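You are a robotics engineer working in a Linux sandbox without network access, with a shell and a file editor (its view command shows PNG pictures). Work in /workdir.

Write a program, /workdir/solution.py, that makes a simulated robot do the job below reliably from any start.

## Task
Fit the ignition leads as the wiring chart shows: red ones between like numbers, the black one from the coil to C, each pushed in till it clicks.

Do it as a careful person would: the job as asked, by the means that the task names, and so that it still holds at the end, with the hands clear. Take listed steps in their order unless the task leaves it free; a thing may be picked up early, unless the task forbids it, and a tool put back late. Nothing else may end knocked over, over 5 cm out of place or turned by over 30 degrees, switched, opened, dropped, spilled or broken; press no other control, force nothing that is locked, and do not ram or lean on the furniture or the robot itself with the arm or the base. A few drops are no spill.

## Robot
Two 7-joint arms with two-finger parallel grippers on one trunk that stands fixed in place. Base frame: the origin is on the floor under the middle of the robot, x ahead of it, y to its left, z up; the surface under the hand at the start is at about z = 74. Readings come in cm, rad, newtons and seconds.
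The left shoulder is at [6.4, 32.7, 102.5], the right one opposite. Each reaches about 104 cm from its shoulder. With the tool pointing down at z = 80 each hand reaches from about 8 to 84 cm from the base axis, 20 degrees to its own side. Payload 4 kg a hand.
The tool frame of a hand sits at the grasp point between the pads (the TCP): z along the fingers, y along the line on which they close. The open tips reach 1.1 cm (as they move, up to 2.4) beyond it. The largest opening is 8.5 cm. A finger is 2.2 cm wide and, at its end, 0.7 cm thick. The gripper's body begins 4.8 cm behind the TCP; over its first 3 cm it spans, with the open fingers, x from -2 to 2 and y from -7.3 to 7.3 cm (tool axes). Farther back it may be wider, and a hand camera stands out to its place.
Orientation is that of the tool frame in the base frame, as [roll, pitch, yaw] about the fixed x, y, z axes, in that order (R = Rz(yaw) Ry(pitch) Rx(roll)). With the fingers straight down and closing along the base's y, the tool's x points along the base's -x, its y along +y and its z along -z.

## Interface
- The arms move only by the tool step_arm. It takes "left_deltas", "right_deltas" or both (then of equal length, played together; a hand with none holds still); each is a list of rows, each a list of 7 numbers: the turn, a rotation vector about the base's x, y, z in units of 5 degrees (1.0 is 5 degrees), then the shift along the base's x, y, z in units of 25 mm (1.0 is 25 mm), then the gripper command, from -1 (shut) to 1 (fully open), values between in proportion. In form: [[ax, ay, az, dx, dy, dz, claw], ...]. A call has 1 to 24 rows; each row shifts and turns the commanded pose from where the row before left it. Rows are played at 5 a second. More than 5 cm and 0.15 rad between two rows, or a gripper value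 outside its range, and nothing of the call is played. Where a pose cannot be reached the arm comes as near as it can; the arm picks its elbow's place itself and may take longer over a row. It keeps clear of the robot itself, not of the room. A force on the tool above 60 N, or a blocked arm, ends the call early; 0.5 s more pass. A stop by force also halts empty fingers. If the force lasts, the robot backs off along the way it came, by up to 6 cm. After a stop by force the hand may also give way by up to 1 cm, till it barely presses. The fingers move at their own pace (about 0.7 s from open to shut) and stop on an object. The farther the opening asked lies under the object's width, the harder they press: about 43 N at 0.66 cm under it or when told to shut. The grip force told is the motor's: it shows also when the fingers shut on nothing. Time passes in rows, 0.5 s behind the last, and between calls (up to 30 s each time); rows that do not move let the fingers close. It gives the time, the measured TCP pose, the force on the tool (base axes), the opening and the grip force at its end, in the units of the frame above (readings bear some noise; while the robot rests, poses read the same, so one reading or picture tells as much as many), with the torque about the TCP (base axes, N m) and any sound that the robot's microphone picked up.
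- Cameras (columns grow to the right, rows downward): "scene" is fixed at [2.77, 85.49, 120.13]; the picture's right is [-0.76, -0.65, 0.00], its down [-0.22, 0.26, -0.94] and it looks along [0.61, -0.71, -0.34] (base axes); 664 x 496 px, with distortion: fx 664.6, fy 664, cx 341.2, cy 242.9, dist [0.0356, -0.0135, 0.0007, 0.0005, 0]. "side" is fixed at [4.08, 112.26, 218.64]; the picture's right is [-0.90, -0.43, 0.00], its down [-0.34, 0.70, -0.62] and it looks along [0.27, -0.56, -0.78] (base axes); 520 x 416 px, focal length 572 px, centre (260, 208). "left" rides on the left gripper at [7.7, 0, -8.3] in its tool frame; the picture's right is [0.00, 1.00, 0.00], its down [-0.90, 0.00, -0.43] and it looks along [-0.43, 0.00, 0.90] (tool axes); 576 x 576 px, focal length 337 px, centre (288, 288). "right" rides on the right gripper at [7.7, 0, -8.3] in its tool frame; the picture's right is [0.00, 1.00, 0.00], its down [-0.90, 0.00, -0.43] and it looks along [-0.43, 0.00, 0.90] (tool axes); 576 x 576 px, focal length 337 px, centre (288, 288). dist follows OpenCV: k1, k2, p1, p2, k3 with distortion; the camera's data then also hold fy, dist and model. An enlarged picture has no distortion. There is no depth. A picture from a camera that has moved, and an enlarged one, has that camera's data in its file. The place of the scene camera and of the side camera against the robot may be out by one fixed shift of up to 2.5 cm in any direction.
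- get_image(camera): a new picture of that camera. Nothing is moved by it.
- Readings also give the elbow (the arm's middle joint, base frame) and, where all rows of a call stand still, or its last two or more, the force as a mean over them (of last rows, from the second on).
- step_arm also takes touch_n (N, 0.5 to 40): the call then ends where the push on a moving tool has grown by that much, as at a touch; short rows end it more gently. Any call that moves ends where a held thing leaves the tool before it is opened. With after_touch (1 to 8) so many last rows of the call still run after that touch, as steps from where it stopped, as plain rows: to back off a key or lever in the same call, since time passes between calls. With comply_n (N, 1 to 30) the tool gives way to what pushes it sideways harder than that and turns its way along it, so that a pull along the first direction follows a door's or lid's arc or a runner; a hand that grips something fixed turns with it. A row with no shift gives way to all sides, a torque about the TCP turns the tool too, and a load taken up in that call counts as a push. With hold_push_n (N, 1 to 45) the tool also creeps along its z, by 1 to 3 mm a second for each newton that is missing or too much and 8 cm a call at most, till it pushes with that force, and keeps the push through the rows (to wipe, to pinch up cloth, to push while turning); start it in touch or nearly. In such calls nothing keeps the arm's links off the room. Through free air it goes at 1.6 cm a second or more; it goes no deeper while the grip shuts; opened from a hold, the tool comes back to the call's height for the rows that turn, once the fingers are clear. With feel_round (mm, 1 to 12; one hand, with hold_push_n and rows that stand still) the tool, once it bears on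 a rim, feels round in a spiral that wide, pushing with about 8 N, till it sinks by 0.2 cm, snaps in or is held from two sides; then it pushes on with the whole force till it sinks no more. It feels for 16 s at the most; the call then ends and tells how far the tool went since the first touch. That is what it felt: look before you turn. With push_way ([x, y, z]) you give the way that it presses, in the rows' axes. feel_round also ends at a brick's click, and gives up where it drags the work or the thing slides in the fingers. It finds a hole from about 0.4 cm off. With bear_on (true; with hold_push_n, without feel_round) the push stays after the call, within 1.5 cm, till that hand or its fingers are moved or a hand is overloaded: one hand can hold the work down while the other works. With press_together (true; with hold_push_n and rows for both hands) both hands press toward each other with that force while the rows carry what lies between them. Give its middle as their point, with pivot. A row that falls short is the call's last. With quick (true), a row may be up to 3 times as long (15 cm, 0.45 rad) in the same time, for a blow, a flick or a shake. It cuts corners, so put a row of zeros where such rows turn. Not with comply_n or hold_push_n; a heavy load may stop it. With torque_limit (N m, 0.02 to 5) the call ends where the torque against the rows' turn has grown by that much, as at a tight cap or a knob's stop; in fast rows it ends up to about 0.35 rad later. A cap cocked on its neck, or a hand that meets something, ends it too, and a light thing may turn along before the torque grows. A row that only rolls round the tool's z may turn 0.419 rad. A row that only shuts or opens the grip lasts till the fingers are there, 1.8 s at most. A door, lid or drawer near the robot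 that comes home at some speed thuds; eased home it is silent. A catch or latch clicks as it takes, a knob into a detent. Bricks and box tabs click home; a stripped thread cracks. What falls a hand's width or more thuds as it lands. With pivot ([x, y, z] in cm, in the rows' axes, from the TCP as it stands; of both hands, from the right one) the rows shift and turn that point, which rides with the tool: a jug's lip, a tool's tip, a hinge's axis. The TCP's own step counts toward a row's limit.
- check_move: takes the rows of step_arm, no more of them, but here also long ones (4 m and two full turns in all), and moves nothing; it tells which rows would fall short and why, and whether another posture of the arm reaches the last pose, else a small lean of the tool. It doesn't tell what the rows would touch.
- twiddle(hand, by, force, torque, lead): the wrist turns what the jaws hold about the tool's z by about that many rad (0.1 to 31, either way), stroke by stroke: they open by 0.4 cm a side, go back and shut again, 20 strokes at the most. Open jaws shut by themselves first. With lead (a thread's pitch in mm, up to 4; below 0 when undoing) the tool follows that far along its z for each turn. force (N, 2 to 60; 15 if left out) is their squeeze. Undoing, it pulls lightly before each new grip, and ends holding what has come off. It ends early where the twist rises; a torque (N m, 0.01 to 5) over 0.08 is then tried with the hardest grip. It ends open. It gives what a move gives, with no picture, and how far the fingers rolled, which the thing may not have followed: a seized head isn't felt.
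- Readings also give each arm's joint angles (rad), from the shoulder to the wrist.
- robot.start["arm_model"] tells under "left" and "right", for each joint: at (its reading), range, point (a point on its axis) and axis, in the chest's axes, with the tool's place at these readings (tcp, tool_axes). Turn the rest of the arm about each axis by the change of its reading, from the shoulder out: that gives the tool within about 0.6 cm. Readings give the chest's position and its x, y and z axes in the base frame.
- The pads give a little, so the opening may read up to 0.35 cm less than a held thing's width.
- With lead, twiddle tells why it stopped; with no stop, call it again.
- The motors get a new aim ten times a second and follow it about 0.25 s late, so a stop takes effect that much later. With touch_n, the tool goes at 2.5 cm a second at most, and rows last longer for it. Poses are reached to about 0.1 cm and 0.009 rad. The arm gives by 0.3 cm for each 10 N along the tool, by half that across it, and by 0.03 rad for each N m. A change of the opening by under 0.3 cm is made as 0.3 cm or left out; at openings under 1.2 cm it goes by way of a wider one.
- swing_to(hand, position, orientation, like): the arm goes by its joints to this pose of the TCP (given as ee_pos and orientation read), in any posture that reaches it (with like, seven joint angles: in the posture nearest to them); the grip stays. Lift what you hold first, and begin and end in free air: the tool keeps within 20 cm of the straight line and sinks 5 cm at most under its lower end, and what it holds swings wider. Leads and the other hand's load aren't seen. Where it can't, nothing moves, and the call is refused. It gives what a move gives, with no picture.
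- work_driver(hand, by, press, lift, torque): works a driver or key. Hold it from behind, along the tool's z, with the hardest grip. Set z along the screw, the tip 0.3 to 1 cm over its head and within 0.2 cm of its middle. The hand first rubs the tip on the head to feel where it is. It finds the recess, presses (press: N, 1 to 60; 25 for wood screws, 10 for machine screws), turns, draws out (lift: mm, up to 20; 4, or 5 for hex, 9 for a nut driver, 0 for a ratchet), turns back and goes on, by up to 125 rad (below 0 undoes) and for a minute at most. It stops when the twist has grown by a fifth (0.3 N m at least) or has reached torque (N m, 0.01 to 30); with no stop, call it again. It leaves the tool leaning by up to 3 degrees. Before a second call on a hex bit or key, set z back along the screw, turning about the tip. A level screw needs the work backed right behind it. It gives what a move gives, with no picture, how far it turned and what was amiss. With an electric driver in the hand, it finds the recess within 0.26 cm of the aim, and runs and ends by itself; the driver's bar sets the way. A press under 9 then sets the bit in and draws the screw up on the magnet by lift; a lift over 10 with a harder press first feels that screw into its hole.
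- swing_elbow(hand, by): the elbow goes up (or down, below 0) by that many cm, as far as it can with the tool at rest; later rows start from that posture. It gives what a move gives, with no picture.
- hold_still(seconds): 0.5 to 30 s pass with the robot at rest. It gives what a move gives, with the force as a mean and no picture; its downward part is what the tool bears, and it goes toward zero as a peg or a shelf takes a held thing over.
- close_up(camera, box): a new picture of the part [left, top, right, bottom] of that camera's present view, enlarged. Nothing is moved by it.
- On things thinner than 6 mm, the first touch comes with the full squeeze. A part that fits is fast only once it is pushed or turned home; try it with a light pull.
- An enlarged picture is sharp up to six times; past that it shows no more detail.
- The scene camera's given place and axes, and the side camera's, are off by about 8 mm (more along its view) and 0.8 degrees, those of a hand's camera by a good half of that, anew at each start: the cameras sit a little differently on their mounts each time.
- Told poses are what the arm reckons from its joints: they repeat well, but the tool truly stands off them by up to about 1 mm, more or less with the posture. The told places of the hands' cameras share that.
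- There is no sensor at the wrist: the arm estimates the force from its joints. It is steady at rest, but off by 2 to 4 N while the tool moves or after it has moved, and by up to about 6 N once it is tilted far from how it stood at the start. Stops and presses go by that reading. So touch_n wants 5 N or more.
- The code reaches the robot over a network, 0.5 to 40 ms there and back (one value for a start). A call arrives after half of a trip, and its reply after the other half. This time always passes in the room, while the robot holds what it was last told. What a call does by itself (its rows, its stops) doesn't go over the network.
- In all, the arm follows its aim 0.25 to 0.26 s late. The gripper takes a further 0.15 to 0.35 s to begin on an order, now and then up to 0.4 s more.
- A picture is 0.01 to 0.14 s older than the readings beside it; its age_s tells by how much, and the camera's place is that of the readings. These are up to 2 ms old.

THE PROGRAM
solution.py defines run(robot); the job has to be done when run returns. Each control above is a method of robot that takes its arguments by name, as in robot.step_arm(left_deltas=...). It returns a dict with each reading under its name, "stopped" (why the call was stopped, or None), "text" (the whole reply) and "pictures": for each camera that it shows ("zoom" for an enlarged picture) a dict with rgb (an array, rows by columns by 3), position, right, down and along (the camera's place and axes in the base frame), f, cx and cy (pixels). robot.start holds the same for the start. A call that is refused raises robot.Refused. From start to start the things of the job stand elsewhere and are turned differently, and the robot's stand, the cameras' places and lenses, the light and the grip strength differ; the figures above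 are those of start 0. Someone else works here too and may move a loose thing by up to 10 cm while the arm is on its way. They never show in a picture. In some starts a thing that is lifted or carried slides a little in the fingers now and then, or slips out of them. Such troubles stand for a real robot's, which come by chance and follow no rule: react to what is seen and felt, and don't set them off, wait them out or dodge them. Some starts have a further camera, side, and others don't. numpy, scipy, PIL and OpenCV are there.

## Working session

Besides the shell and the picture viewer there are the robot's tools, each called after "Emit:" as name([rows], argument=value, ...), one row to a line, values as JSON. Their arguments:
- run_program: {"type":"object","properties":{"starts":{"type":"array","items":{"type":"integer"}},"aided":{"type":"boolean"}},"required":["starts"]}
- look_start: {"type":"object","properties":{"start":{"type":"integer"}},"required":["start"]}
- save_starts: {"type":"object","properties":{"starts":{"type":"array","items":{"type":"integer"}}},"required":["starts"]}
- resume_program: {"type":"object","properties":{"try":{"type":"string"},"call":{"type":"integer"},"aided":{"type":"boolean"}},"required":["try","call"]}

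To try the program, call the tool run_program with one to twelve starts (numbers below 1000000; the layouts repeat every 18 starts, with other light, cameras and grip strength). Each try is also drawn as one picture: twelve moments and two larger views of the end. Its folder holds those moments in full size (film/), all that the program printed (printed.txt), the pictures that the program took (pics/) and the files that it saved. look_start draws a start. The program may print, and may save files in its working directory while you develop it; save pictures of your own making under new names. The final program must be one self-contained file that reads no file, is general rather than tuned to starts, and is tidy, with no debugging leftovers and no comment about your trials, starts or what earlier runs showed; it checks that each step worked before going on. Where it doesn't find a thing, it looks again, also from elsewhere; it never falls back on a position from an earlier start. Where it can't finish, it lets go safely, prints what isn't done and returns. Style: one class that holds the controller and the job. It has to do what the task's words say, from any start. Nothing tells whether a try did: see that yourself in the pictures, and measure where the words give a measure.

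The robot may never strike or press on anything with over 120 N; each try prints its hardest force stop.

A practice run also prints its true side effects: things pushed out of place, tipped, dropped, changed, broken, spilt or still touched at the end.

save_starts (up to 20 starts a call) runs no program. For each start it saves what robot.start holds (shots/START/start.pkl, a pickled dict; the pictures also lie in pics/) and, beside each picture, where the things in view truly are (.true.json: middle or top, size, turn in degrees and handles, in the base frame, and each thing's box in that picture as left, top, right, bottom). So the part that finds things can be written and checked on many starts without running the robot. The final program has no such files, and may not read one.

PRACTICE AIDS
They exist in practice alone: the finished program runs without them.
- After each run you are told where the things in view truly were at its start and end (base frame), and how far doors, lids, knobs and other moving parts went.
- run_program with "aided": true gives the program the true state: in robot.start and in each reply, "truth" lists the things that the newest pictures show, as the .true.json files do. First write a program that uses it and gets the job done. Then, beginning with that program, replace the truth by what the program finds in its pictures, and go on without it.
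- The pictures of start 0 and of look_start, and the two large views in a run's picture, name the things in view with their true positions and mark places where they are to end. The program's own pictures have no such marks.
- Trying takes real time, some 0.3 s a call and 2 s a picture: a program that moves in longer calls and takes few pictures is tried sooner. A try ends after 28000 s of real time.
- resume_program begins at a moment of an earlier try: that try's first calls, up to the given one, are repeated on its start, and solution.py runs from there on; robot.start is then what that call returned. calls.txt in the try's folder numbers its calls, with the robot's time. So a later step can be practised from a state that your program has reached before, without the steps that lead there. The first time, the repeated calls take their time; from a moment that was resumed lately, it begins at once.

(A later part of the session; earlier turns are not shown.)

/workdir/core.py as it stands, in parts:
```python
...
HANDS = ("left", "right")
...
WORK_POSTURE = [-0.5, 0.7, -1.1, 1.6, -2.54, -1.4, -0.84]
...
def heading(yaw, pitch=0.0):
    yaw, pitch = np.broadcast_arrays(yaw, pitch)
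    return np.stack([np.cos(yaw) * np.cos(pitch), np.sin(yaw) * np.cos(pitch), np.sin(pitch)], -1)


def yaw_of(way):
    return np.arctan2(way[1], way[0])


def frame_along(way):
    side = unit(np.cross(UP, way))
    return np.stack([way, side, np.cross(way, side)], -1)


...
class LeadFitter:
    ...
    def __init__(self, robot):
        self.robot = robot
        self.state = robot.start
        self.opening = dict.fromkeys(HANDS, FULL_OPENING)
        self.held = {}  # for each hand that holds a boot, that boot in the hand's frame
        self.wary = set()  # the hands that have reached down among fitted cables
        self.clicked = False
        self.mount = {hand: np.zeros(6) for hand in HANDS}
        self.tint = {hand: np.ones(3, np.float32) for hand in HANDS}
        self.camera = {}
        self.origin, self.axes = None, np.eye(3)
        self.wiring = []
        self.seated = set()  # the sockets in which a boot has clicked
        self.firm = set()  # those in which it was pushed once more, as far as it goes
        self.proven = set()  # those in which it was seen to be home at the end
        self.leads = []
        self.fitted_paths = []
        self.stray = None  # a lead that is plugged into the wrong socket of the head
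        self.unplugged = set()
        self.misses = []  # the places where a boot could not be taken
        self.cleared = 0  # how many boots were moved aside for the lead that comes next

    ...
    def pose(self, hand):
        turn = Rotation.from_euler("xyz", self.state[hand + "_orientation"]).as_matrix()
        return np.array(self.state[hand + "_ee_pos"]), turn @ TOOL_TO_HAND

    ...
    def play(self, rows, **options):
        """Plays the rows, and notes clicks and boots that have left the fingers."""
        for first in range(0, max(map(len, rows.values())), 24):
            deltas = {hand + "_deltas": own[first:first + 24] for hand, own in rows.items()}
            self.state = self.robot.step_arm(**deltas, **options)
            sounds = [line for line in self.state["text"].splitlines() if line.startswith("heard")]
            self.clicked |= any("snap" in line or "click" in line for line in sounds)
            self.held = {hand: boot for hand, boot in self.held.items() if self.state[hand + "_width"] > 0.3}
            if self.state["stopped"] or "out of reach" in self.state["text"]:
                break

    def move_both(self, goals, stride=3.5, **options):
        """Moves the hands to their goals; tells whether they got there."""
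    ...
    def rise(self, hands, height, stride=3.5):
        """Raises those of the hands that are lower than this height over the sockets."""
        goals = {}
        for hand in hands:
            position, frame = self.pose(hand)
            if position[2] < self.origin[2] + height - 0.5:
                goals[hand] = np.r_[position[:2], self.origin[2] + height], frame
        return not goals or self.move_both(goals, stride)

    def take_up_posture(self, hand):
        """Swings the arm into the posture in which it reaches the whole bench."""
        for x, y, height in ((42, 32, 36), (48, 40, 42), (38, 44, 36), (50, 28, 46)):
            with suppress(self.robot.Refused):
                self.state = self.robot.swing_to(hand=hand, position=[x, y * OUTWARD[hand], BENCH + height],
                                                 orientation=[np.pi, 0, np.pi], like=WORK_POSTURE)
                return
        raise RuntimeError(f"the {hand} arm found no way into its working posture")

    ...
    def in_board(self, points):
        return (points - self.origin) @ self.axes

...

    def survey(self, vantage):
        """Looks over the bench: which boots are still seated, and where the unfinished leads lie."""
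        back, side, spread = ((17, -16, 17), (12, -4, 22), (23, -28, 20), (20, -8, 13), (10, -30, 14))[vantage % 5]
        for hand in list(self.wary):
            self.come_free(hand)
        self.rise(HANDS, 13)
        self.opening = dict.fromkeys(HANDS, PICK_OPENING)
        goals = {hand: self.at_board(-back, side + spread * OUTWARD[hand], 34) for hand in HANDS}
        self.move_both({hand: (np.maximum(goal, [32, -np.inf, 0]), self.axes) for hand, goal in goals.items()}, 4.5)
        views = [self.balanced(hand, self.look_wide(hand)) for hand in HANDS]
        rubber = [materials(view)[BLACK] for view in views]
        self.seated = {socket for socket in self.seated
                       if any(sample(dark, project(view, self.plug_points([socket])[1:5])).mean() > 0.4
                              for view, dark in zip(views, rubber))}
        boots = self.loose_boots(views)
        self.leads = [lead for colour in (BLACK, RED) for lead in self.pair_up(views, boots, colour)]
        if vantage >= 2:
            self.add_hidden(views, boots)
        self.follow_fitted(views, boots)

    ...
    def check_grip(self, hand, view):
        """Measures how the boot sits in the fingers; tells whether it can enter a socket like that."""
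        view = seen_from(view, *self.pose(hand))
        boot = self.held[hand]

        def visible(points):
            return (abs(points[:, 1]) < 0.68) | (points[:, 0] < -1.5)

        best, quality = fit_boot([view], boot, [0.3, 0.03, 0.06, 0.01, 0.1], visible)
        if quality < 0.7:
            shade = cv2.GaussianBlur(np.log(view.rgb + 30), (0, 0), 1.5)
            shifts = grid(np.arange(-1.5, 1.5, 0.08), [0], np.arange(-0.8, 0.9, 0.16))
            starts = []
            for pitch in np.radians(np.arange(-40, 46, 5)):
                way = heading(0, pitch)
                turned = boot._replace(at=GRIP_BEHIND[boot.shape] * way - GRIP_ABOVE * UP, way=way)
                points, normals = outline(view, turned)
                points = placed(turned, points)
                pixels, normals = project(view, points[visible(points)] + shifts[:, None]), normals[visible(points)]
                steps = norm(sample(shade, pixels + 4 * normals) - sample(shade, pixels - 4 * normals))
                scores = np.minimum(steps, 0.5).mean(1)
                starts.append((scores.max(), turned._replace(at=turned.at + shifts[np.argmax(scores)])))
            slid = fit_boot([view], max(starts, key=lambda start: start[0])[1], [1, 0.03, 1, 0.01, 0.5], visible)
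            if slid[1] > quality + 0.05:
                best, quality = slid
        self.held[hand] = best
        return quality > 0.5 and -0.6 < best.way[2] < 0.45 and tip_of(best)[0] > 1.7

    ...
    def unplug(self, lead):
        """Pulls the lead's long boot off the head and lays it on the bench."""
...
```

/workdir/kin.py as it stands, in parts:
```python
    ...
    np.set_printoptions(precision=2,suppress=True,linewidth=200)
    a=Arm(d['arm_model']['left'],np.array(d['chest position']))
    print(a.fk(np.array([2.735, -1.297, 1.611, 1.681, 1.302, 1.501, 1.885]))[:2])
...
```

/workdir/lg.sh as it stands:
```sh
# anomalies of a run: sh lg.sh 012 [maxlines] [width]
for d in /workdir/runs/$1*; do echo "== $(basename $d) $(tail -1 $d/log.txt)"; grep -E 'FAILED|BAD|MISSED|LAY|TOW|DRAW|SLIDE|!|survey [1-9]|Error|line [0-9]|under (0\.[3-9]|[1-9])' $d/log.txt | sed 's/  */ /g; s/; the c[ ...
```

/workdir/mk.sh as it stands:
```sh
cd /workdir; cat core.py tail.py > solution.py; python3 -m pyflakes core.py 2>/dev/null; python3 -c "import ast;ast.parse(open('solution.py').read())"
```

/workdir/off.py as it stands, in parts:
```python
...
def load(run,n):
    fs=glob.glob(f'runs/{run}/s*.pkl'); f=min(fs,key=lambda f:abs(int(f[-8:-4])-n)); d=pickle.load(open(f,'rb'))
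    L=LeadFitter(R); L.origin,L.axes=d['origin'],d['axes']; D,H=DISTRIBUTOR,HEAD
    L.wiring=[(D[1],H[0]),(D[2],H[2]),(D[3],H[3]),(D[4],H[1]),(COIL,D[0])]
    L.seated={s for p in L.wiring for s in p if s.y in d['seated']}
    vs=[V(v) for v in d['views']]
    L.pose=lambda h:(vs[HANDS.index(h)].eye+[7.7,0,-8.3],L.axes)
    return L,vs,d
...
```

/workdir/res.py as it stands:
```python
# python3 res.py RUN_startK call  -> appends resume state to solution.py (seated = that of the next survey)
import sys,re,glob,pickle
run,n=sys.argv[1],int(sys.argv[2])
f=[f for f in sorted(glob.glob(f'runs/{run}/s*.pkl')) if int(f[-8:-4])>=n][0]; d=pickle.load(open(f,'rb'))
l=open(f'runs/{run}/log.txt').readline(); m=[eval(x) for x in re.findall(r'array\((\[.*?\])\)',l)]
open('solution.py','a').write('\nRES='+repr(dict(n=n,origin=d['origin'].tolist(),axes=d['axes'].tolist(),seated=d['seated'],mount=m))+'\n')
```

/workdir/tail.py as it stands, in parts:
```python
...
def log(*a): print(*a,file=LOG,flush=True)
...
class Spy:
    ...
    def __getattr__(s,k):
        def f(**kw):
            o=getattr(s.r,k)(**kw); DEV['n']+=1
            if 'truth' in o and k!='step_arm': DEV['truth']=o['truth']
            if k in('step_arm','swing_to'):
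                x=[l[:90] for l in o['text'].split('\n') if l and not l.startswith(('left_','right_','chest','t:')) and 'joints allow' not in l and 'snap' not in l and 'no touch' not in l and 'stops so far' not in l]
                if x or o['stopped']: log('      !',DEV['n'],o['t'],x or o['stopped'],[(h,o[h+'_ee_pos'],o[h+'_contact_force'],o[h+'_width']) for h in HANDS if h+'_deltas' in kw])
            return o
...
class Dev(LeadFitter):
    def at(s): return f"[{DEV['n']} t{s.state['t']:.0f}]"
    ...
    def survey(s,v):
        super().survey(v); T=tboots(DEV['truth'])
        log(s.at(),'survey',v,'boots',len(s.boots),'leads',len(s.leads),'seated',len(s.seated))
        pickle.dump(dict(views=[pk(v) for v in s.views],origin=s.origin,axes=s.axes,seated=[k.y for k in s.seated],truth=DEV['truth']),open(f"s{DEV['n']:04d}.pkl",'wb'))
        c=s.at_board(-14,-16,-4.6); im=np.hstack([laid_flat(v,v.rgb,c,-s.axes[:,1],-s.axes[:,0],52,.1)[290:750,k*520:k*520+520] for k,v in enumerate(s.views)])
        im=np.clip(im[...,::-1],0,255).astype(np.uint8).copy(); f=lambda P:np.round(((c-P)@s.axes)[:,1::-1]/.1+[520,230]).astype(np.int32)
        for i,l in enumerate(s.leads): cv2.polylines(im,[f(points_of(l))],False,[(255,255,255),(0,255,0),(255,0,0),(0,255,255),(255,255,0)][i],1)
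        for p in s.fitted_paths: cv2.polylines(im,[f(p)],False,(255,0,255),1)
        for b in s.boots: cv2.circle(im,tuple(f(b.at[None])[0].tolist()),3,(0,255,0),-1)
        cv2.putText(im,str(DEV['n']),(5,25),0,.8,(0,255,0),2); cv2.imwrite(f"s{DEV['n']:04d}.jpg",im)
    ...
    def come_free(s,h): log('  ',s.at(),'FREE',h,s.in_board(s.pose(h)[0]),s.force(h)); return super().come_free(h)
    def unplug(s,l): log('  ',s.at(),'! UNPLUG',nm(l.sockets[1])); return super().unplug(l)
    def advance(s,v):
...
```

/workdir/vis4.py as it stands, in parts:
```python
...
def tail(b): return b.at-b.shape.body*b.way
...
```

```bash
cd /workdir && for d in runs/028*; do echo == $d; grep -E 'HACK|grip|push|LAY|TOW|!|seat BAD|END|Error' $d/log.txt | sed -E 's/  */ /g; s/grip (ok|BAD) .* -> /grip \1 /; s/hole \[[^]]*\]//; s/(end \[[^]]*\]).*/\1/; s/(seat BAD [a-z0-9]* (\[[^]]*\]|None)) \[[^]]*\]/\1/; s/; the c[a-z ]*//' | cut -c1-130; done
```

```text
== runs/028_start200
 HACK left -0.42 -0.28
 [41 t62] grip ok K[ 1.75 0.02 -1.38] y0 p25 [0.66, 0.98] true K[ 1.64 -0.16 -1.31] y-9 p24
 [43 t63] grip ok K[ 1.76 0.05 -1.4 ] y0 p24 [0.83] true K[ 1.61 -0.01 -1.4 ] y-0 p24
 [55 t72] push MISSED  maxF 19 end [ 0.97 0.04 -0.1 ]
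 [60 t78] seat BAD d0 [-0.41 0.07 -0. ] true [-0.51 0.04 0.01]
 [70 t89] push ok  maxF 18 end [ 1.34 -0.03 0.06]
 HACK left -0.33 -0.11
 [98 t121] grip ok K[ 1.77 0.01 -1.77] y-0 p8 [0.71] true K[ 1.6 -0.23 -1.38] y-13 p19
 [100 t122] grip ok K[ 1.67 0.02 -1.42] y-0 p19 [0.65, 1.0] true K[ 1.53 -0.19 -1.36] y-9 p19
 [102 t123] grip ok K[ 1.66 0.01 -1.45] y-0 p19 [0.91] true K[ 1.51 -0.03 -1.42] y-1 p19
 [115 t134] push ok  maxF 21 end [ 1.33 0.01 -0.04]
 HACK right -0.42 -0.09
 HACK left -0.24 0.02
 [159 t178] grip ok S[ 1.48 0.06 -1.74] y0 p15 [1.0] true S[ 1.35 -0.16 -1.66] y-14 p14
 [161 t180] grip ok S[ 1.49 0.04 -1.7 ] y1 p15 [0.97] true S[ 1.33 -0.06 -1.59] y0 p13
 [173 t189] push MISSED  maxF 14 end [ 1.24 0.06 -0.13]
 [186 t204] push ok  maxF 12 end [1.36 0.01 0.01]
 [194 t214] grip ok L[ 2. -0.03 -1.33] y-0 p25 [0.57, 1.0] true L[ 2.1 -0.19 -1.31] y-10 p24
 [196 t215] grip ok L[ 2.03 -0.02 -1.37] y-0 p25 [1.0] true L[ 2.15 -0.04 -1.26] y-1 p24
 [209 t225] push MISSED  maxF 28 end [ 0.96 -0.02 -0.01]
 [214 t230] seat BAD h26 [-1.05 0.07 -0. ] true [-0.91 -0.01 -0.05]
 [225 t242] push ok  maxF 18 end [1.89 0.01 0.03]
 HACK left 0.5 0.24
 HACK right 0.5 -0.31
 [271 t295] grip ok S[ 1.11 0.04 -2.84] y-0 p-29 [0.36, 1.0] true S[ 0.91 0.15 -2.75] y11 p-29
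 [273 t297] grip ok S[ 1.12 0.04 -2.83] y-0 p-29 [0.95] true S[ 0.96 0.06 -2.83] y1 p-29
 [285 t307] push MISSED  maxF 21 end [0.94 0. 0.01]
 [292 t319] seat BAD d3 [-0.31 0.1 -0. ] true [-0.5 0.05 0.07]
 [305 t333] push ok  maxF 32 end [ 1.34 0.01 -0.07]
 [313 t342] grip ok L[ 2.02 -0. -3.22] y-0 p-28 [0.13, 0.96] true L[ 2.04 0. -3.07] y0 p-28
 [315 t344] grip ok L[ 2.05 0.01 -3.23] y-0 p-28 [1.0] true L[ 2.09 -0.01 -3.2 ] y0 p-28
 [324 t351] push MISSED  maxF 24 end [-0.15 0.01 -0.04]
 [327 t354] grip ok L[ 2.1 -0.02 -3.23] y-0 p-26 [0.98] true L[ 2.11 0.01 -3.12] y0 p-26
 [336 t361] push MISSED  maxF 23 end [-0.12 -0.02 0.06]
 [339 t364] grip ok L[ 2.12 0.04 -3.19] y-1 p-25 [0.96] true L[ 2.06 0.05 -3.01] y-0 p-26
 [349 t372] push MISSED  maxF 24 end [ 0.18 -0.02 -0.15]
 [351 t376] LAY right [47.17 -8.42 85.95] L[45.52 -5.22 74.85] y-0 p0
 ! 354 382.2 ['stopped in row 10 (right hand): the force on the tool changed by as much as was asked; the'] [('right', [43.67, -5.
 [368 t396] TOW L[51.18 -4.48 74.85] y-15 p0 0
 HACK right 0.3 -0.17
 [407 t452] grip ok L[ 1.97 -0.01 -2.94] y0 p-23 [0.23, 0.98] true L[ 1.97 -0.19 -2.76] y-10 p-24
 [409 t454] grip ok L[ 1.93 0.01 -2.94] y-0 p-23 [0.77] true L[ 1.94 0.02 -2.76] y-1 p-24
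 [428 t468] push ok  maxF 34 end [ 2.05 -0.03 -0.18]
 HACK right -0.24 -0.01
 ! 454 497.9 ['heard: thud', 'stopped in row 6 (right hand): the held thing left the tool'] [('right', [38.32, -26.88, 83.49], [-1
 HACK right -0.42 -0.48
 HACK left 0.3 0.17
 [494 t541] grip ok S[ 1.26 0.03 -2.42] y-0 p-15 [0.44, 0.98] true S[ 1.16 0.11 -2.4 ] y8 p-15
 [496 t542] grip ok S[ 1.29 0. -2.43] y0 p-14 [0.9] true S[ 1.13 -0.04 -2.37] y1 p-14
 [514 t556] push ok  maxF 36 end [ 1.41 0.03 -0.1 ]
 [522 t571] grip BAD L[ 2.14 -0.04 -0.99] y-0 p28 [0.54, 0.97] true L[ 2.15 -0.28 -0.9 ] y-11 p28
 [523 t572] LAY right [ 48.6 -20.37 86.09] L[ 47.5 -18.22 74.85] y-0 p0
 ! 526 578.9 ['stopped in row 10 (right hand): the force on the tool changed by as much as was asked; the'] [('right', [45.76, -18
 HACK right 0.0 -0.41
 ! 553 609.1 ['stopped in row 5 (right hand): the held thing left the tool'] [('right', [45.53, -17.75, 82.21], [1.2, 1.1, -1.2], 
 [566 t620] TOW L[ 49.59 -15.32 74.85] y-30 p0 0
 HACK right 0.5 -0.45
 [608 t683] grip ok L[ 2.11 0. -3.73] y0 p-30 [0.18, 0.79] true L[ 2.07 0.12 -3.19] y8 p-28
 [610 t685] grip ok L[ 2.09 0.01 -3.73] y1 p-30 [0.77] true L[ 2. 0. -3.23] y0 p-29
 [621 t694] push MISSED  maxF 25 end [ 0.32 -0.01 -0.06]
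 [624 t697] grip ok L[ 2.12 0.03 -3.73] y0 p-29 [0.77] true L[ 2.1 0. -3.1] y0 p-27
 [635 t705] push MISSED  maxF 23 end [0.35 0.1 0.26]
 [638 t708] grip ok L[ 2.16 0.02 -3.72] y0 p-29 [0.76] true L[ 2.05 -0.07 -3.09] y0 p-27
 [649 t717] push MISSED  maxF 27 end [ 0.37 0.09 -0.36]
 [651 t720] LAY right [ 47.11 -20.44 85.99] L[ 42.51 -10.21 74.85] y-23 p0
 ! 654 727.2 ['stopped in row 10 (right hand): the force on the tool changed by as much as was asked; the'] [('right', [40.74, -9.
 [668 t740] TOW L[ 51.98 -13.08 74.85] y-15 p0 0
 HACK right 0.3 -0.36
 [708 t797] grip ok L[ 2.38 -0.01 -2.88] y-0 p-19 [0.17, 1.0] true L[ 2.32 -0.08 -2.75] y-1 p-19
 [710 t798] grip ok L[ 2.37 -0.01 -2.88] y-0 p-19 [1.0] true L[ 2.36 -0. -2.73] y0 p-19
 [730 t814] push ok  maxF 34 end [ 2.15 0.01 -0.25]
 HACK right -0.24 -0.15
 [755 t841] LAY right [ 50.61 -33.98 76.77] S[ 43.48 -24.22 74.85] y23 p0
 HACK left 0.0 -0.09
 HACK right 0.5 0.31
 [801 t895] grip ok S[ 1.73 0.02 -2.38] y0 p0 [0.59, 0.99] true S[ 1.62 0.02 -2.27] y-0 p-0
 [803 t896] grip ok S[ 1.76 0.02 -2.37] y0 p0 [0.97] true S[ 1.57 -0.08 -2.35] y-0 p-0
 [815 t906] push ok  maxF 12 end [ 1.35 0.01 -0.07]
 [821 t914] grip ok L[ 1.48 0.02 -3.39] y-0 p-31 [0.37, 0.82] true L[ 1.49 0.23 -2.94] y11 p-28
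 [823 t916] grip ok L[ 1.45 0.01 -3.41] y0 p-31 [0.78] true L[ 1.52 -0.07 -3.01] y-1 p-28
 [834 t925] push MISSED  maxF 26 end [0.18 0.02 0.04]
 [837 t927] grip ok L[ 1.45 0.01 -3.41] y0 p-31 [0.83] true L[ 1.57 -0.04 -2.98] y-1 p-29
 [848 t936] push MISSED  maxF 28 end [ 0.21 -0.01 0.13]
 [851 t939] grip ok L[ 1.49 0.02 -3.41] y-0 p-31 [0.76] true L[ 1.54 -0.04 -3.02] y-1 p-29
 [867 t951] push MISSED  maxF 23 end [ 1.74 -0.01 -0.49]
 [872 t958] seat BAD h38 [-0.55 0.02 -0. ] true [-0.48 -0.01 0.02]
 [883 t970] push ok  maxF 24 end [ 1.94 -0.01 0. ]
[921 t1006] END seated 10 proven 10
== runs/028_start206
 ! 36 50.1 ['stopped in row 3 (left hand): the force on the tool changed by as much as was asked'] [('left', [54.37, -0.76, 76.91]
 HACK left -0.33 0.24
 HACK right 0.0 0.38
 [57 t74] grip ok S[ 1.42 0.01 -1.86] y0 p7 [1.0] true S[ 1.38 -0.05 -1.86] y-3 p7
 [59 t75] grip ok S[ 1.46 -0.03 -1.89] y0 p7 [0.82] true S[ 1.4 -0.03 -1.88] y-1 p7
 [72 t85] push ok  maxF 22 end [1.32 0.09 0.01]
 [80 t95] grip ok L[ 1.69 0.04 -2.7 ] y0 p1 [0.31, 0.86] true L[ 1.59 -0.01 -2.64] y-0 p0
 [82 t96] grip ok L[ 1.66 0.04 -2.74] y0 p1 [0.88] true L[ 1.57 0.02 -2.75] y0 p-0
 [98 t108] push MISSED  maxF 26 end [ 1.57 0.03 -0.03]
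 [103 t112] seat BAD h26 [-0.43 -0.1 -0. ] true [-0.52 -0.03 -0.02]
 [116 t126] push ok  maxF 31 end [ 2.11 -0.02 -0.06]
 HACK left -0.33 0.39
 ! 151 162.1 ['stopped in row 4 (right hand): the force on the tool changed by as much as was asked; the '] [('right', [52.2, 8.22
 HACK right -0.42 0.05
 [159 t173] grip ok S[ 1.12 -0. -1.75] y0 p18 [0.46, 1.0] true S[ 1.08 -0.06 -1.71] y-8 p19
 [161 t174] grip ok S[ 1.11 -0.02 -1.75] y-0 p19 [0.98] true S[ 1.05 0.02 -1.69] y-1 p19
 [169 t180] push MISSED  maxF 9 end [ 0.7 -0.01 -0.02]
 [176 t192] seat BAD d6 [-0.62 -0.15 -0. ] true [-0.68 -0.05 -0.01]
 [186 t204] push ok  maxF 21 end [ 1.36 -0.03 0.01]
 [192 t211] grip ok L[ 2.09 0.01 -1.77] y-0 p17 [0.72] true L[ 1.95 -0.02 -1.61] y-1 p21
 [194 t213] grip ok L[ 2.09 -0.01 -1.64] y-1 p23 [0.94] true L[ 1.94 -0.01 -1.54] y-1 p21
 [196 t213] grip ok L[ 2.05 -0.03 -1.64] y-1 p22 [0.93] true L[ 1.92 -0.02 -1.66] y-0 p21
 [210 t225] push MISSED  maxF 30 end [ 1.44 -0.1 -0.02]
 [215 t230] seat BAD h32 [-0.56 0.04 -0. ] true [-0.72 0. 0.02]
 [225 t241] push ok  maxF 18 end [ 2.11 -0.03 0.01]
 HACK right -0.33 -0.43
 HACK left 0.3 0.14
 [268 t288] grip ok S[ 1.27 0. -2.47] y-0 p-17 [0.65, 1.0] true S[ 1.15 0.27 -2.31] y17 p-17
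 [270 t289] grip ok S[ 1.28 -0.02 -2.44] y-0 p-17 [0.95] true S[ 1.17 0.01 -2.39] y1 p-18
 [285 t301] push ok  maxF 28 end [ 1.36 -0.03 -0.05]
 [293 t310] grip ok L[ 2.23 0. -1.29] y0 p17 [0.56, 0.94] true L[ 2.14 -0.1 -1.32] y-8 p19
 [295 t312] grip ok L[ 2.29 -0.01 -1.31] y-0 p18 [0.99] true L[ 2.12 -0.03 -1.33] y-1 p19
 [310 t325] push ok  maxF 21 end [ 2.02 -0.08 -0.02]
 ! 312 327.3 ['right hand out of reach, approached as far as the arm can: row 4 (row 4: joint 4 at its en'] [('right', [58.33, 6.4
 ! 313 328.1 ['right hand out of reach, approached as far as the arm can: row 1 (row 1: joint 4 at its en'] [('right', [58.33, 6.5
 ! 316 332.8 ['right hand out of reach, approached as far as the arm can: row 1 (row 1: joint 4 at its en'] [('right', [58.27, 6.4
 ! 319 336.7 ['right hand out of reach, approached as far as the arm can: row 2 (row 2: joint 4 at its en'] [('right', [58.25, 6.4
 ! 322 340.9 ['right hand out of reach, approached as far as the arm can: row 2 (row 2: joint 4 at its en'] [('right', [58.46, 6.4
 HACK left -0.42 0.35
 [349 t376] grip ok K[ 1.2 -0.03 -1.67] y-0 p25 [0.55, 1.0] true K[ 1.1 -0.18 -1.64] y-10 p24
 [351 t377] grip ok K[ 1.2 -0.02 -1.67] y-0 p24 [1.0] true K[ 1.09 0.01 -1.66] y-1 p25
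 [358 t383] push MISSED  maxF 9 end [ 0.45 0.04 -0.04]
 [361 t386] grip ok K[ 1.16 -0.02 -1.67] y-0 p25 [0.98] true K[ 1.16 0.03 -1.6 ] y-1 p24
 [370 t393] push MISSED  maxF 21 end [ 0.73 0.03 -0.02]
 [375 t398] seat BAD d0 [-0.65 0.05 -0. ] true [-0.67 0.05 0.02]
 [386 t410] push ok  maxF 25 end [1.36 0.05 0.04]
 HACK left 0.5 -0.20
 [414 t441] grip ok K[ 1.48 -0.03 -3.07] y-0 p-28 [0.28, 1.0] true K[ 1.44 0.16 -3.02] y15 p-28
 [416 t444] grip ok K[ 1.49 -0.04 -3.07] y-0 p-28 [1.0] true K[ 1.47 -0.02 -2.96] y-1 p-28
 [429 t455] push ok  maxF 16 end [ 1.32 0.09 -0.12]
 ! 444 470.9 ['left hand out of reach, approached as far as the arm can: row 9 (row 9: joint 6, 7 at its '] [('left', [48.13, 2.25
 ! 445 471.6 ['left hand out of reach, approached as far as the arm can: row 1 (row 1: joint 6, 7 at its '] [('left', [48.2, 2.05,
 ! 447 472.4 ['left hand out of reach, approached as far as the arm can: row 1 (row 1: joint 6, 7 at its '] [('left', [48.18, 1.91
 ! 448 473.1 ['left hand out of reach, approached as far as the arm can: row 1 (row 1: joint 6, 7 at its '] [('left', [48.23, 1.81
 ! 450 475.0 ['left hand out of reach, approached as far as the arm can: row 1 (row 1: joint 6, 7 at its '] [('left', [48.25, 1.6,
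 ! 451 475.7 ['left hand out of reach, approached as far as the arm can: row 1 (row 1: joint 6, 7 at its '] [('left', [48.32, 1.53
 ! 453 477.9 ['left hand out of reach, approached as far as the arm can: row 3 (row 3: joint 6, 7 at its '] [('left', [48.26, 1.73
 ! 454 478.9 ['left hand out of reach, approached as far as the arm can: row 2 (row 2: joint 6, 7 at its '] [('left', [48.25, 1.74
 [463 t482] TOW S[ 55.36 -17.29 74.85] y15 p0 1
 ! 485 513.6 ['left hand out of reach, approached as far as the arm can: row 8 (row 8: joint 6, 7 at its '] [('left', [44.98, 5.26
 ! 486 514.4 ['left hand out of reach, approached as far as the arm can: row 1 (row 1: joint 6, 7 at its '] [('left', [44.96, 5.13
 ! 488 515.1 ['left hand out of reach, approached as far as the arm can: row 1 (row 1: joint 6, 7 at its '] [('left', [44.94, 4.98
 ! 489 515.9 ['left hand out of reach, approached as far as the arm can: row 1 (row 1: joint 6, 7 at its '] [('left', [45.01, 4.9,
 ! 491 516.7 ['left hand out of reach, approached as far as the arm can: row 1 (row 1: joint 6, 7 at its '] [('left', [45.03, 4.71
 ! 492 517.4 ['left hand out of reach, approached as far as the arm can: row 1 (row 1: joint 6, 7 at its '] [('left', [45.07, 4.48
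 ! 494 519.4 ['left hand out of reach, approached as far as the arm can: row 2 (row 2: joint 6, 7 at its '] [('left', [45.07, 4.6,
 ! 495 520.5 ['left hand out of reach, approached as far as the arm can: row 3 (row 3: joint 6, 7 at its '] [('left', [44.91, 4.79
 [504 t523] TOW S[ 52.11 -17.34 74.85] y23 p0 1
 ! 526 554.5 ['left hand out of reach, approached as far as the arm can: row 8 (row 8: joint 6, 7 at its '] [('left', [42.41, 7.5,
 ! 527 555.2 ['left hand out of reach, approached as far as the arm can: row 1 (row 1: joint 6, 7 at its '] [('left', [42.41, 7.38
 ! 529 556.0 ['left hand out of reach, approached as far as the arm can: row 1 (row 1: joint 6, 7 at its '] [('left', [42.38, 7.23
 ! 530 556.7 ['left hand out of reach, approached as far as the arm can: row 1 (row 1: joint 6, 7 at its '] [('left', [42.42, 7.17
 ! 532 557.6 ['left hand out of reach, approached as far as the arm can: row 1 (row 1: joint 6, 7 at its '] [('left', [42.4, 7.05,
 ! 533 558.3 ['left hand out of reach, approached as far as the arm can: row 1 (row 1: joint 6, 7 at its '] [('left', [42.39, 6.86
 ! 535 560.3 ['left hand out of reach, approached as far as the arm can: row 2 (row 2: joint 6, 7 at its '] [('left', [42.41, 7.07
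 ! 536 561.2 ['left hand out of reach, approached as far as the arm can: row 2 (row 2: joint 6, 7 at its '] [('left', [42.34, 7.09
 [545 t563] TOW S[ 47.85 -16.95 74.85] y45 p0 1
 ! 567 592.1 ['left hand out of reach, approached as far as the arm can: row 7 (row 7: joint 6, 7 at its '] [('left', [41.03, 8.38
 ! 568 592.8 ['left hand out of reach, approached as far as the arm can: row 1 (row 1: joint 6, 7 at its '] [('left', [41.01, 8.24
 ! 570 593.5 ['left hand out of reach, approached as far as the arm can: row 1 (row 1: joint 6, 7 at its '] [('left', [41.0, 8.12,
 ! 571 594.3 ['left hand out of reach, approached as far as the arm can: row 1 (row 1: joint 6, 7 at its '] [('left', [41.03, 8.07
 ! 574 596.3 ['left hand out of reach, approached as far as the arm can: row 2 (row 2: joint 6, 7 at its '] [('left', [40.91, 8.19
 ! 575 597.3 ['left hand out of reach, approached as far as the arm can: row 2 (row 2: joint 6, 7 at its '] [('left', [40.92, 8.36
 [584 t600] TOW S[ 44.53 -18.65 74.85] y53 p0 1
 ! 606 629.2 ['left hand out of reach, approached as far as the arm can: row 6 (row 6: joint 6, 7 at its '] [('left', [39.98, 9.82
 ! 607 629.9 ['left hand out of reach, approached as far as the arm can: row 1 (row 1: joint 6, 7 at its '] [('left', [39.97, 9.69
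 ! 609 630.6 ['left hand out of reach, approached as far as the arm can: row 1 (row 1: joint 6, 7 at its '] [('left', [39.97, 9.68
 ! 610 631.4 ['left hand out of reach, approached as far as the arm can: row 1 (row 1: joint 6, 7 at its '] [('left', [39.92, 9.64
 ! 613 633.4 ['left hand out of reach, approached as far as the arm can: row 2 (row 2: joint 6, 7 at its '] [('left', [39.83, 9.78
 ! 614 634.4 ['left hand out of reach, approached as far as the arm can: row 2 (row 2: joint 6, 7 at its '] [('left', [39.89, 9.96
 [623 t637] TOW S[ 41.26 -21.09 74.85] y68 p0 1
 ! 645 667.2 ['left hand out of reach, approached as far as the arm can: row 6 (row 6: joint 6, 7 at its '] [('left', [39.57, 10.8
 ! 646 668.0 ['left hand out of reach, approached as far as the arm can: row 1 (row 1: joint 6, 7 at its '] [('left', [39.55, 10.8
 ! 648 668.7 ['left hand out of reach, approached as far as the arm can: row 1 (row 1: joint 6, 7 at its '] [('left', [39.53, 10.7
 ! 649 669.4 ['left hand out of reach, approached as far as the arm can: row 1 (row 1: joint 6, 7 at its '] [('left', [39.56, 10.7
 ! 652 671.5 ['left hand out of reach, approached as far as the arm can: row 2 (row 2: joint 6, 7 at its '] [('left', [39.46, 10.8
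 ! 653 672.4 ['left hand out of reach, approached as far as the arm can: row 2 (row 2: joint 6, 7 at its '] [('left', [39.49, 11.0
 [662 t675] TOW S[ 38.76 -24.21 74.85] y82 p0 1
 ! 684 708.0 ['left hand out of reach, approached as far as the arm can: row 6 (row 6: joint 6, 7 at its '] [('left', [39.53, 11.1
 ! 685 708.7 ['left hand out of reach, approached as far as the arm can: row 1 (row 1: joint 6, 7 at its '] [('left', [39.53, 11.1
 ! 687 709.4 ['left hand out of reach, approached as far as the arm can: row 1 (row 1: joint 6, 7 at its '] [('left', [39.47, 11.0
 ! 688 710.1 ['left hand out of reach, approached as far as the arm can: row 1 (row 1: joint 6, 7 at its '] [('left', [39.48, 11.0
 ! 691 712.2 ['left hand out of reach, approached as far as the arm can: row 2 (row 2: joint 6, 7 at its '] [('left', [39.42, 11.1
 ! 692 713.1 ['left hand out of reach, approached as far as the arm can: row 2 (row 2: joint 6, 7 at its '] [('left', [39.39, 11.3
 [701 t717] TOW S[ 37.2 -28. 74.85] y90 p0 1
 HACK right -0.33 -0.08
 [750 t766] LAY right [ 36.77 -33.52 77.07] S[ 43.51 -21.25 74.85] y46 p0
 ! 753 770.6 ['stopped in row 3 (right hand): the force on the tool changed by as much as was asked; the '] [('right', [42.41, -22
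 ! 768 787.2 ['left hand out of reach, approached as far as the arm can: row 6 (row 6: joint 6, 7 at its '] [('left', [40.68, 10.7
 ! 769 787.9 ['left hand out of reach, approached as far as the arm can: row 1 (row 1: joint 6, 7 at its '] [('left', [40.68, 10.6
 ! 771 788.6 ['left hand out of reach, approached as far as the arm can: row 1 (row 1: joint 6, 7 at its '] [('left', [40.62, 10.5
 ! 772 789.4 ['left hand out of reach, approached as far as the arm can: row 1 (row 1: joint 6, 7 at its '] [('left', [40.63, 10.5
 ! 775 791.4 ['left hand out of reach, approached as far as the arm can: row 2 (row 2: joint 6, 7 at its '] [('left', [40.61, 10.7
 ! 776 792.4 ['left hand out of reach, approached as far as the arm can: row 2 (row 2: joint 6, 7 at its '] [('left', [40.48, 10.8
 [785 t795] TOW S[ 42.71 -21.24 74.85] y75 p0 3
 ! 807 827.1 ['left hand out of reach, approached as far as the arm can: row 6 (row 6: joint 6, 7 at its '] [('left', [40.43, 10.1
 ! 808 827.9 ['left hand out of reach, approached as far as the arm can: row 1 (row 1: joint 6, 7 at its '] [('left', [40.38, 10.0
 ! 810 828.6 ['left hand out of reach, approached as far as the arm can: row 1 (row 1: joint 6, 7 at its '] [('left', [40.37, 9.92
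 ! 811 830.1 ['left hand out of reach, approached as far as the arm can: row 1 (row 1: joint 6, 7 at its '] [('left', [40.31, 9.81
 ! 814 832.1 ['left hand out of reach, approached as far as the arm can: row 2 (row 2: joint 6, 7 at its '] [('left', [40.21, 9.9,
 ! 815 833.1 ['left hand out of reach, approached as far as the arm can: row 2 (row 2: joint 6, 7 at its '] [('left', [40.16, 10.1
 [824 t836] TOW S[ 41.31 -26.44 74.85] y75 p0 1
 HACK right -0.24 -0.09
 [873 t887] LAY right [ 38.46 -30.84 76.71] S[ 43.51 -21.25 74.85] y46 p0
 ! 891 908.5 ['left hand out of reach, approached as far as the arm can: row 7 (row 7: joint 6, 7 at its '] [('left', [40.55, 8.13
 ! 892 909.2 ['left hand out of reach, approached as far as the arm can: row 1 (row 1: joint 6, 7 at its '] [('left', [40.46, 7.91
 ! 894 910.0 ['left hand out of reach, approached as far as the arm can: row 1 (row 1: joint 6, 7 at its '] [('left', [40.44, 7.77
 ! 895 910.7 ['left hand out of reach, approached as far as the arm can: row 1 (row 1: joint 6, 7 at its '] [('left', [40.4, 7.67,
 ! 898 912.7 ['left hand out of reach, approached as far as the arm can: row 2 (row 2: joint 6, 7 at its '] [('left', [40.41, 7.84
 ! 899 913.7 ['left hand out of reach, approached as far as the arm can: row 2 (row 2: joint 6, 7 at its '] [('left', [40.38, 8.02
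 [908 t917] TOW S[ 43.53 -20.85 74.85] y53 p0 3
 ! 930 950.2 ['left hand out of reach, approached as far as the arm can: row 7 (row 7: joint 6, 7 at its '] [('left', [39.73, 7.49
 ! 931 951.0 ['left hand out of reach, approached as far as the arm can: row 1 (row 1: joint 6, 7 at its '] [('left', [39.66, 7.43
 ! 933 951.8 ['left hand out of reach, approached as far as the arm can: row 1 (row 1: joint 6, 7 at its '] [('left', [39.68, 7.27
 ! 934 952.5 ['left hand out of reach, approached as far as the arm can: row 1 (row 1: joint 6, 7 at its '] [('left', [39.62, 7.13
 ! 937 955.4 ['left hand out of reach, approached as far as the arm can: row 2 (row 2: joint 6, 7 at its '] [('left', [39.59, 7.35
 ! 938 956.3 ['left hand out of reach, approached as far as the arm can: row 2 (row 2: joint 6, 7 at its '] [('left', [39.57, 7.45
 [947 t960] TOW S[ 41.13 -24.45 74.85] y53 p0 1
 ! 987 1000.1 ['left hand out of reach, approached as far as the arm can: row 5 (row 5: joint 6, 7 at its '] [('left', [35.49, 6.8
 ! 988 1000.8 ['left hand out of reach, approached as far as the arm can: row 1 (row 1: joint 6, 7 at its '] [('left', [35.47, 6.8
 ! 990 1001.6 ['left hand out of reach, approached as far as the arm can: row 1 (row 1: joint 6, 7 at its '] [('left', [35.48, 6.6
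 ! 991 1002.3 ['left hand out of reach, approached as far as the arm can: row 1 (row 1: joint 6, 7 at its '] [('left', [35.46, 6.5
 ! 994 1004.2 ['left hand out of reach, approached as far as the arm can: row 1 (row 1: joint 6, 7 at its '] [('left', [35.48, 6.7
 ! 995 1004.9 ['left hand out of reach, approached as far as the arm can: row 1 (row 1: joint 6, 7 at its '] [('left', [35.39, 6.7
 [1022 t1018] TOW S[ 38.46 -25.89 74.85] y68 p0 3
 HACK right -0.33 -0.18
 [1071 t1067] LAY right [ 37.69 -31.54 76.71] S[ 43.51 -23.25 74.85] y46 p0
 ! 1074 1071.1 ['stopped in row 3 (right hand): the force on the tool changed by as much as was asked; the '] [('right', [42.45, -
 ! 1089 1087.9 ['left hand out of reach, approached as far as the arm can: row 8 (row 8: joint 6, 7 at its '] [('left', [40.64, 6.
 ! 1090 1088.6 ['left hand out of reach, approached as far as the arm can: row 1 (row 1: joint 6, 7 at its '] [('left', [40.6, 6.4
 ! 1092 1089.4 ['left hand out of reach, approached as far as the arm can: row 1 (row 1: joint 6, 7 at its '] [('left', [40.6, 6.3
 ! 1093 1090.1 ['left hand out of reach, approached as far as the arm can: row 1 (row 1: joint 6, 7 at its '] [('left', [40.55, 6.
 ! 1096 1092.2 ['left hand out of reach, approached as far as the arm can: row 2 (row 2: joint 6, 7 at its '] [('left', [40.55, 6.
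 ! 1097 1093.1 ['left hand out of reach, approached as far as the arm can: row 2 (row 2: joint 6, 7 at its '] [('left', [40.46, 6.
 [1106 t1096] TOW S[ 43.65 -22.95 74.85] y45 p0 3
 ! 1146 1138.5 ['left hand out of reach, approached as far as the arm can: row 5 (row 5: joint 6, 7 at its '] [('left', [36.38, 4.
 ! 1147 1140.0 ['left hand out of reach, approached as far as the arm can: row 1 (row 1: joint 6, 7 at its '] [('left', [36.32, 4.
 ! 1149 1140.8 ['left hand out of reach, approached as far as the arm can: row 1 (row 1: joint 6, 7 at its '] [('left', [36.31, 4.
 ! 1150 1141.5 ['left hand out of reach, approached as far as the arm can: row 1 (row 1: joint 6, 7 at its '] [('left', [36.37, 4.
 ! 1153 1143.6 ['left hand out of reach, approached as far as the arm can: row 2 (row 2: joint 6, 7 at its '] [('left', [36.32, 4.
 ! 1154 1144.5 ['left hand out of reach, approached as far as the arm can: row 2 (row 2: joint 6, 7 at its '] [('left', [36.34, 4.
 ! 1183 1166.1 ['left hand out of reach, approached as far as the arm can: row 5 (row 5: joint 6, 7 at its '] [('left', [36.47, 4.
 ! 1184 1167.6 ['left hand out of reach, approached as far as the arm can: row 1 (row 1: joint 6, 7 at its '] [('left', [36.43, 4.
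 ! 1186 1168.3 ['left hand out of reach, approached as far as the arm can: row 1 (row 1: joint 6, 7 at its '] [('left', [36.44, 4.
 ! 1187 1169.1 ['left hand out of reach, approached as far as the arm can: row 1 (row 1: joint 6, 7 at its '] [('left', [36.46, 4.
 ! 1190 1171.2 ['left hand out of reach, approached as far as the arm can: row 2 (row 2: joint 6, 7 at its '] [('left', [36.41, 4.
 ! 1191 1172.1 ['left hand out of reach, approached as far as the arm can: row 2 (row 2: joint 6, 7 at its '] [('left', [36.41, 4.
[1191 t1172] END seated 8 proven 0
```

```bash
cd /workdir && python3 - <<'E'
s=open('/workdir/core.py').read()
def rep(a,b):
    global s
    assert s.count(a)==1,(s.count(a),a)
    s=s.replace(a,b)
rep('''        self.clicked = False
        self.mount =''','''        self.cramped = set()  # the hands whose arms have fallen short of a pose
        self.clicked = False
        self.mount =''')
rep('''            if self.state["stopped"] or "out of reach" in self.state["text"]:
                break
''','''            short = {hand for hand in rows if f"{hand} hand out of reach" in self.state["text"]}
            self.cramped |= short
            if self.state["stopped"] or short:
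                break
''')
rep('''"""Plays the rows, and notes clicks and boots that have left the fingers."""''','''"""Plays the rows, and notes clicks, boots that have left the fingers and arms that fall short."""''')
rep('''        """Raises those of the hands that are lower than this height over the sockets."""
''','''        """Raises those of the hands that are lower than this height over the sockets; empty ones upright."""
''')
rep('''                goals[hand] = np.r_[position[:2], self.origin[2] + height], frame
''','''                upright = frame_along(heading(yaw_of(frame[:, 0])))
                goals[hand] = np.r_[position[:2], self.origin[2] + height], frame if hand in self.held else upright
''')
rep('''                                                 orientation=[np.pi, 0, np.pi], like=WORK_POSTURE)
''','''                                                 orientation=[np.pi, 0, np.pi], like=WORK_POSTURE)
                self.cramped.discard(hand)
''')
rep('''    def survey(self, vantage):
        """Looks over the bench: which boots are still seated, and where the unfinished leads lie."""
        back,''','''    def stand_back(self, vantage):
        """Takes both hands high over the bench; an arm that fell short takes up its posture anew."""
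        back,''')
rep('''        self.move_both({hand: (np.maximum(goal, [32, -np.inf, 0]), self.axes) for hand, goal in goals.items()}, 4.5)
''','''        goals = {hand: (np.maximum(goal, [32, -np.inf, 0]), self.axes) for hand, goal in goals.items()}
        self.move_both(goals, 4.5)
        for hand in sorted(self.cramped):
            if self.in_board(self.pose(hand)[0])[2] > 12:
                self.take_up_posture(hand)
                self.move_both(goals, 4.5)

    def survey(self, vantage):
        """Looks over the bench: which boots are still seated, and where the unfinished leads lie."""
        self.stand_back(vantage)
''')
rep("-0.6 < best.way[2] < 0.45","abs(best.way[2]) < 0.45")
open('/workdir/core.py','w').write(s)
t=open('/workdir/tail.py').read()
t=t.replace("'seated',len(s.seated))\n        pickle","'seated',len(s.seated),'J',*[np.round(s.state[h+'_joint angles'],1) for h in HANDS])\n        pickle",1)
t=t.replace("    def unplug(s,l):","    def take_up_posture(s,h):\n        j=np.array(s.state[h+'_joint angles']); super().take_up_posture(h)\n        if s.wiring: log('  ',s.at(),'! POSTURE',h,j,np.array(s.state[h+'_joint angles']))\n    def unplug(s,l):",1)
t=t.replace("if x or o['stopped']: log(","if x and 'out of reach' in x[0]:\n                    if DEV['n']>DEV.get('oor',0)+12: h=x[0].split()[0]; DEV['oor']=DEV['n']; log('      ! OOR',DEV['n'],h,o['text'].split('as the arm can:')[1].split('\\n')[0][:60],o[h+'_ee_pos'],o[h+'_joint angles'])\n                elif x or o['stopped']: log(",1)
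open('/workdir/tail.py','w').write(t)
import pickle,glob
d=pickle.load(open(sorted(glob.glob('/workdir/shots/*/start.pkl'))[0],'rb'))
m=d['arm_model']['left']
print([j['range'] for j in m['joints']] if 'joints' in m else m)
E
sh mk.sh; grep survey runs/028_start206/log.txt | head -7 | tail -2; python3 res.py 028_start206 435
```

```text
{'at': [2.27521, -0.55903, 1.33483, 1.60117, 0.54734, 1.66836, 2.22163], 'range': [[-3.05433, 3.05433], [-2.19911, 2.19911], [-3.05433, 3.05433], [0.03491, 2.53073], [-3.05433, 3.05433], [-2.04204, 2.04204], [-3.05433, 3.05433]], 'point': [[6.0, 33.0, -12.84], [6.41, 32.65, 0.0], [14.12, 40.74, 17.84], [20.89, 48.94, 36.0], [32.98, 32.12, 38.38], [39.35, 23.71, 39.42], [39.38, 23.72, 22.67]], 'axis': [[0.0, 0.0, -1.0], [0.762, -0.6476, 0.0], [0.3435, 0.4041, 0.8478], [0.7119, 0.4767, -0.5157], [0.6019, -0.7925, 0.0982], [0.7962, 0.605, 0.0026], [0.0026, 0.0008, -1.0]], 'slides': [False, False, False, False, False, False, False], 'tcp': [39.41, 23.73, 8.47], 'tool_axes': [[-1.0, 0.001, -0.0026], [0.001, 1.0, 0.0008], [0.0026, 0.0008, -1.0]]}
[442 t462] survey 0 boots 2 leads 1 seated 8
[463 t482] survey 0 boots 2 leads 1 seated 8
```

Emit:
resume_program(try="028_start206", call=435, aided=true)

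```text
start 206: the program ran to its end; ended at 620 s after 154 calls; force stops 0; side effects: none; picture: runs/029_start206/film.png
truly, at the start (base frame, cm): coil lead middle [45.4, 46.1, 74.4]; short black lead boot middle [56.2, 46.9, 74.8], turned -117.0 degrees; short black lead boot middle [51.2, 36.9, 74.8], turned -117.0 degrees; plug lead middle [34.9, 29.7, 74.4]; short red lead boot middle [47.7, 30.2, 74.8], turned -112.0 degrees; long red lead boot middle [43.1, 20.0, 74.8], turned -112.0 degrees; plug lead middle [40.8, 15.4, 74.7]; short red lead boot middle [52.0, 20.4, 74.8], turned -87.0 degrees; long red lead boot middle [52.1, 9.2, 74.8], turned -87.0 degrees; plug lead middle [43.0, -6.4, 74.4]; short red lead boot middle [54.7, -0.9, 74.8], turned -89.0 degrees; long red lead boot middle [54.3, -12.1, 74.8], turned -89.0 degrees; plug lead middle [45.0, -26.4, 74.4]; short red lead boot middle [54.5, -17.7, 74.8], turned -72.0 degrees; long red lead boot middle [57.6, -28.5, 74.8], turned -72.0 degrees
truly, at the end (base frame, cm): coil lead middle [49.4, 32.3, 78.1]; short black lead boot middle [58.6, 37.6, 79.0], turned -92.0 degrees; short black lead boot middle [58.6, 26.8, 79.0], turned -90.0 degrees; plug lead middle [47.3, 15.2, 77.4]; short red lead boot middle [58.6, 23.8, 79.0], turned -89.0 degrees; long red lead boot middle [58.1, 6.6, 79.0], turned -91.0 degrees; plug lead middle [48.9, 8.2, 77.6]; short red lead boot middle [58.6, 20.8, 79.0], turned -89.0 degrees; long red lead boot middle [58.2, -5.4, 79.0], turned -91.0 degrees; plug lead middle [47.2, 7.9, 77.1]; short red lead boot middle [58.6, 14.8, 79.0], turned -89.0 degrees; long red lead boot middle [58.2, 0.5, 79.0], turned -90.0 degrees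; plug lead middle [49.4, 3.4, 78.4]; short red lead boot middle [58.6, 17.8, 79.0], turned -88.0 degrees; long red lead boot middle [58.1, -11.4, 79.0], turned -91.0 degrees; wiring chart middle [90.0, 4.2, 87.3], turned -89.0 degrees
```

```bash
cd /workdir && grep -hE 'survey|!|END|TOW|LAY' runs/029*/log.txt | sed 's/  */ /g' | cut -c1-200 | head -24
```

```text
[446 t463] survey 0 boots 2 leads 1 seated 8 J [ 1.1 0.2 1.2 1.5 -0.2 1.6 -3. ] [ 0. 0.6 -1.3 1.2 -2.6 -1.8 -1.1]
 ! OOR 448 left row 9 (row 9: joint 6, 7 at its end (1 is at the shoulder); [48.19, 2.36, 98.38] [1.229, 1.244, 2.002, 1.335, -1.318, 2.049, -3.06]
 [460 t498] ! POSTURE left [ 1.15 0.64 1.9 1.48 -0.63 1.85 -2.51] [-0.95 0.38 -1.39 1.54 -2.77 -1.54 -0.44]
[469 t499] survey 0 boots 2 leads 1 seated 8 J [-0.8 0.4 -1.3 1.4 -2.8 -1.6 -0.5] [ 0. 0.6 -1.3 1.2 -2.6 -1.8 -1.1]
 [469 t499] TOW S[ 55.31 -17.14 74.85] y23 p0 1
[489 t520] survey 0 boots 2 leads 1 seated 8 J [-0.8 0.4 -1.3 1.4 -2.8 -1.6 -0.5] [ 0. 0.6 -1.3 1.1 -2.6 -1.8 -1.1]
[564 t594] survey 0 boots 0 leads 0 seated 10 J [-0.8 0.4 -1.3 1.4 -2.8 -1.6 -0.5] [-0. 0.6 -1.3 1.2 -2.5 -1.8 -1.1]
[589 t620] END seated 10 proven 10
```

```bash
cd /workdir && awk '{d=$2-p; if(d>6.5 && $1<445) printf "%s:%.1f:%s ", $1,d,$4; p=$2}' runs/028_start206/calls.txt; echo; for d in runs/027*; do awk '$1<3{printf "%s ", $2}' $d/calls.txt; echo -n '| '; done; cp solution.py /tmp/sol_bak.py; cat > solution.py <<'E'
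def run(robot):
    print(robot.start['left_joint angles'], robot.start['right_joint angles'], robot.start['left_ee_pos'])
    raise SystemExit
E
```

```text
1:13.7:swing_to 2:10.7:swing_to 
11.0 26.4 | 13.9 29.9 | 14.6 27.9 | 12.7 25.9 | 12.5 28.4 | 13.5 26.7 | 13.7 24.4 | 10.8 29.0 | 14.4 28.6 | 
```

Emit:
resume_program(try="028_start206", call=26)

```text
start 206: the program ran to its end; ended at 35 s after 0 calls; force stops 0; side effects: none; picture: runs/030_start206/film.png
truly, at the start (base frame, cm): coil lead middle [45.4, 46.1, 74.4]; short black lead boot middle [56.2, 46.9, 74.8], turned -117.0 degrees; short black lead boot middle [51.2, 36.9, 74.8], turned -117.0 degrees; plug lead middle [34.9, 29.7, 74.4]; short red lead boot middle [47.7, 30.2, 74.8], turned -112.0 degrees; long red lead boot middle [43.1, 20.0, 74.8], turned -112.0 degrees; plug lead middle [40.8, 15.4, 74.7]; short red lead boot middle [52.0, 20.4, 74.8], turned -87.0 degrees; long red lead boot middle [52.1, 9.2, 74.8], turned -87.0 degrees; plug lead middle [43.0, -6.4, 74.4]; short red lead boot middle [54.7, -0.9, 74.8], turned -89.0 degrees; long red lead boot middle [54.3, -12.1, 74.8], turned -89.0 degrees; plug lead middle [45.0, -26.4, 74.4]; short red lead boot middle [54.5, -17.7, 74.8], turned -72.0 degrees; long red lead boot middle [57.6, -28.5, 74.8], turned -72.0 degrees
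truly, at the end (base frame, cm): coil lead middle [45.4, 46.1, 74.4]; short black lead boot middle [56.2, 46.9, 74.8], turned -117.0 degrees; short black lead boot middle [51.2, 36.9, 74.8], turned -117.0 degrees; plug lead middle [34.9, 29.7, 74.4]; short red lead boot middle [47.7, 30.2, 74.8], turned -112.0 degrees; long red lead boot middle [43.1, 20.0, 74.8], turned -112.0 degrees; plug lead middle [40.8, 15.4, 74.7]; short red lead boot middle [52.0, 20.4, 74.8], turned -87.0 degrees; long red lead boot middle [52.1, 9.2, 74.8], turned -87.0 degrees; plug lead middle [43.0, -6.4, 74.4]; short red lead boot middle [54.7, -0.9, 74.8], turned -89.0 degrees; long red lead boot middle [54.3, -12.1, 74.8], turned -89.0 degrees; plug lead middle [45.0, -26.4, 74.4]; short red lead boot middle [54.5, -17.7, 74.8], turned -72.0 degrees; long red lead boot middle [57.6, -28.5, 74.8], turned -72.0 degrees
[-0.778, 0.38, -1.356, 1.419, -2.77, -1.637, -0.539] [0.038, 0.532, -1.122, 1.154, -2.665, -1.719, -1.026] [42.49, 27.76, 113.04]
```

```bash
cd /workdir && cp core_027.py solution.py
```

```text
(no output)
```

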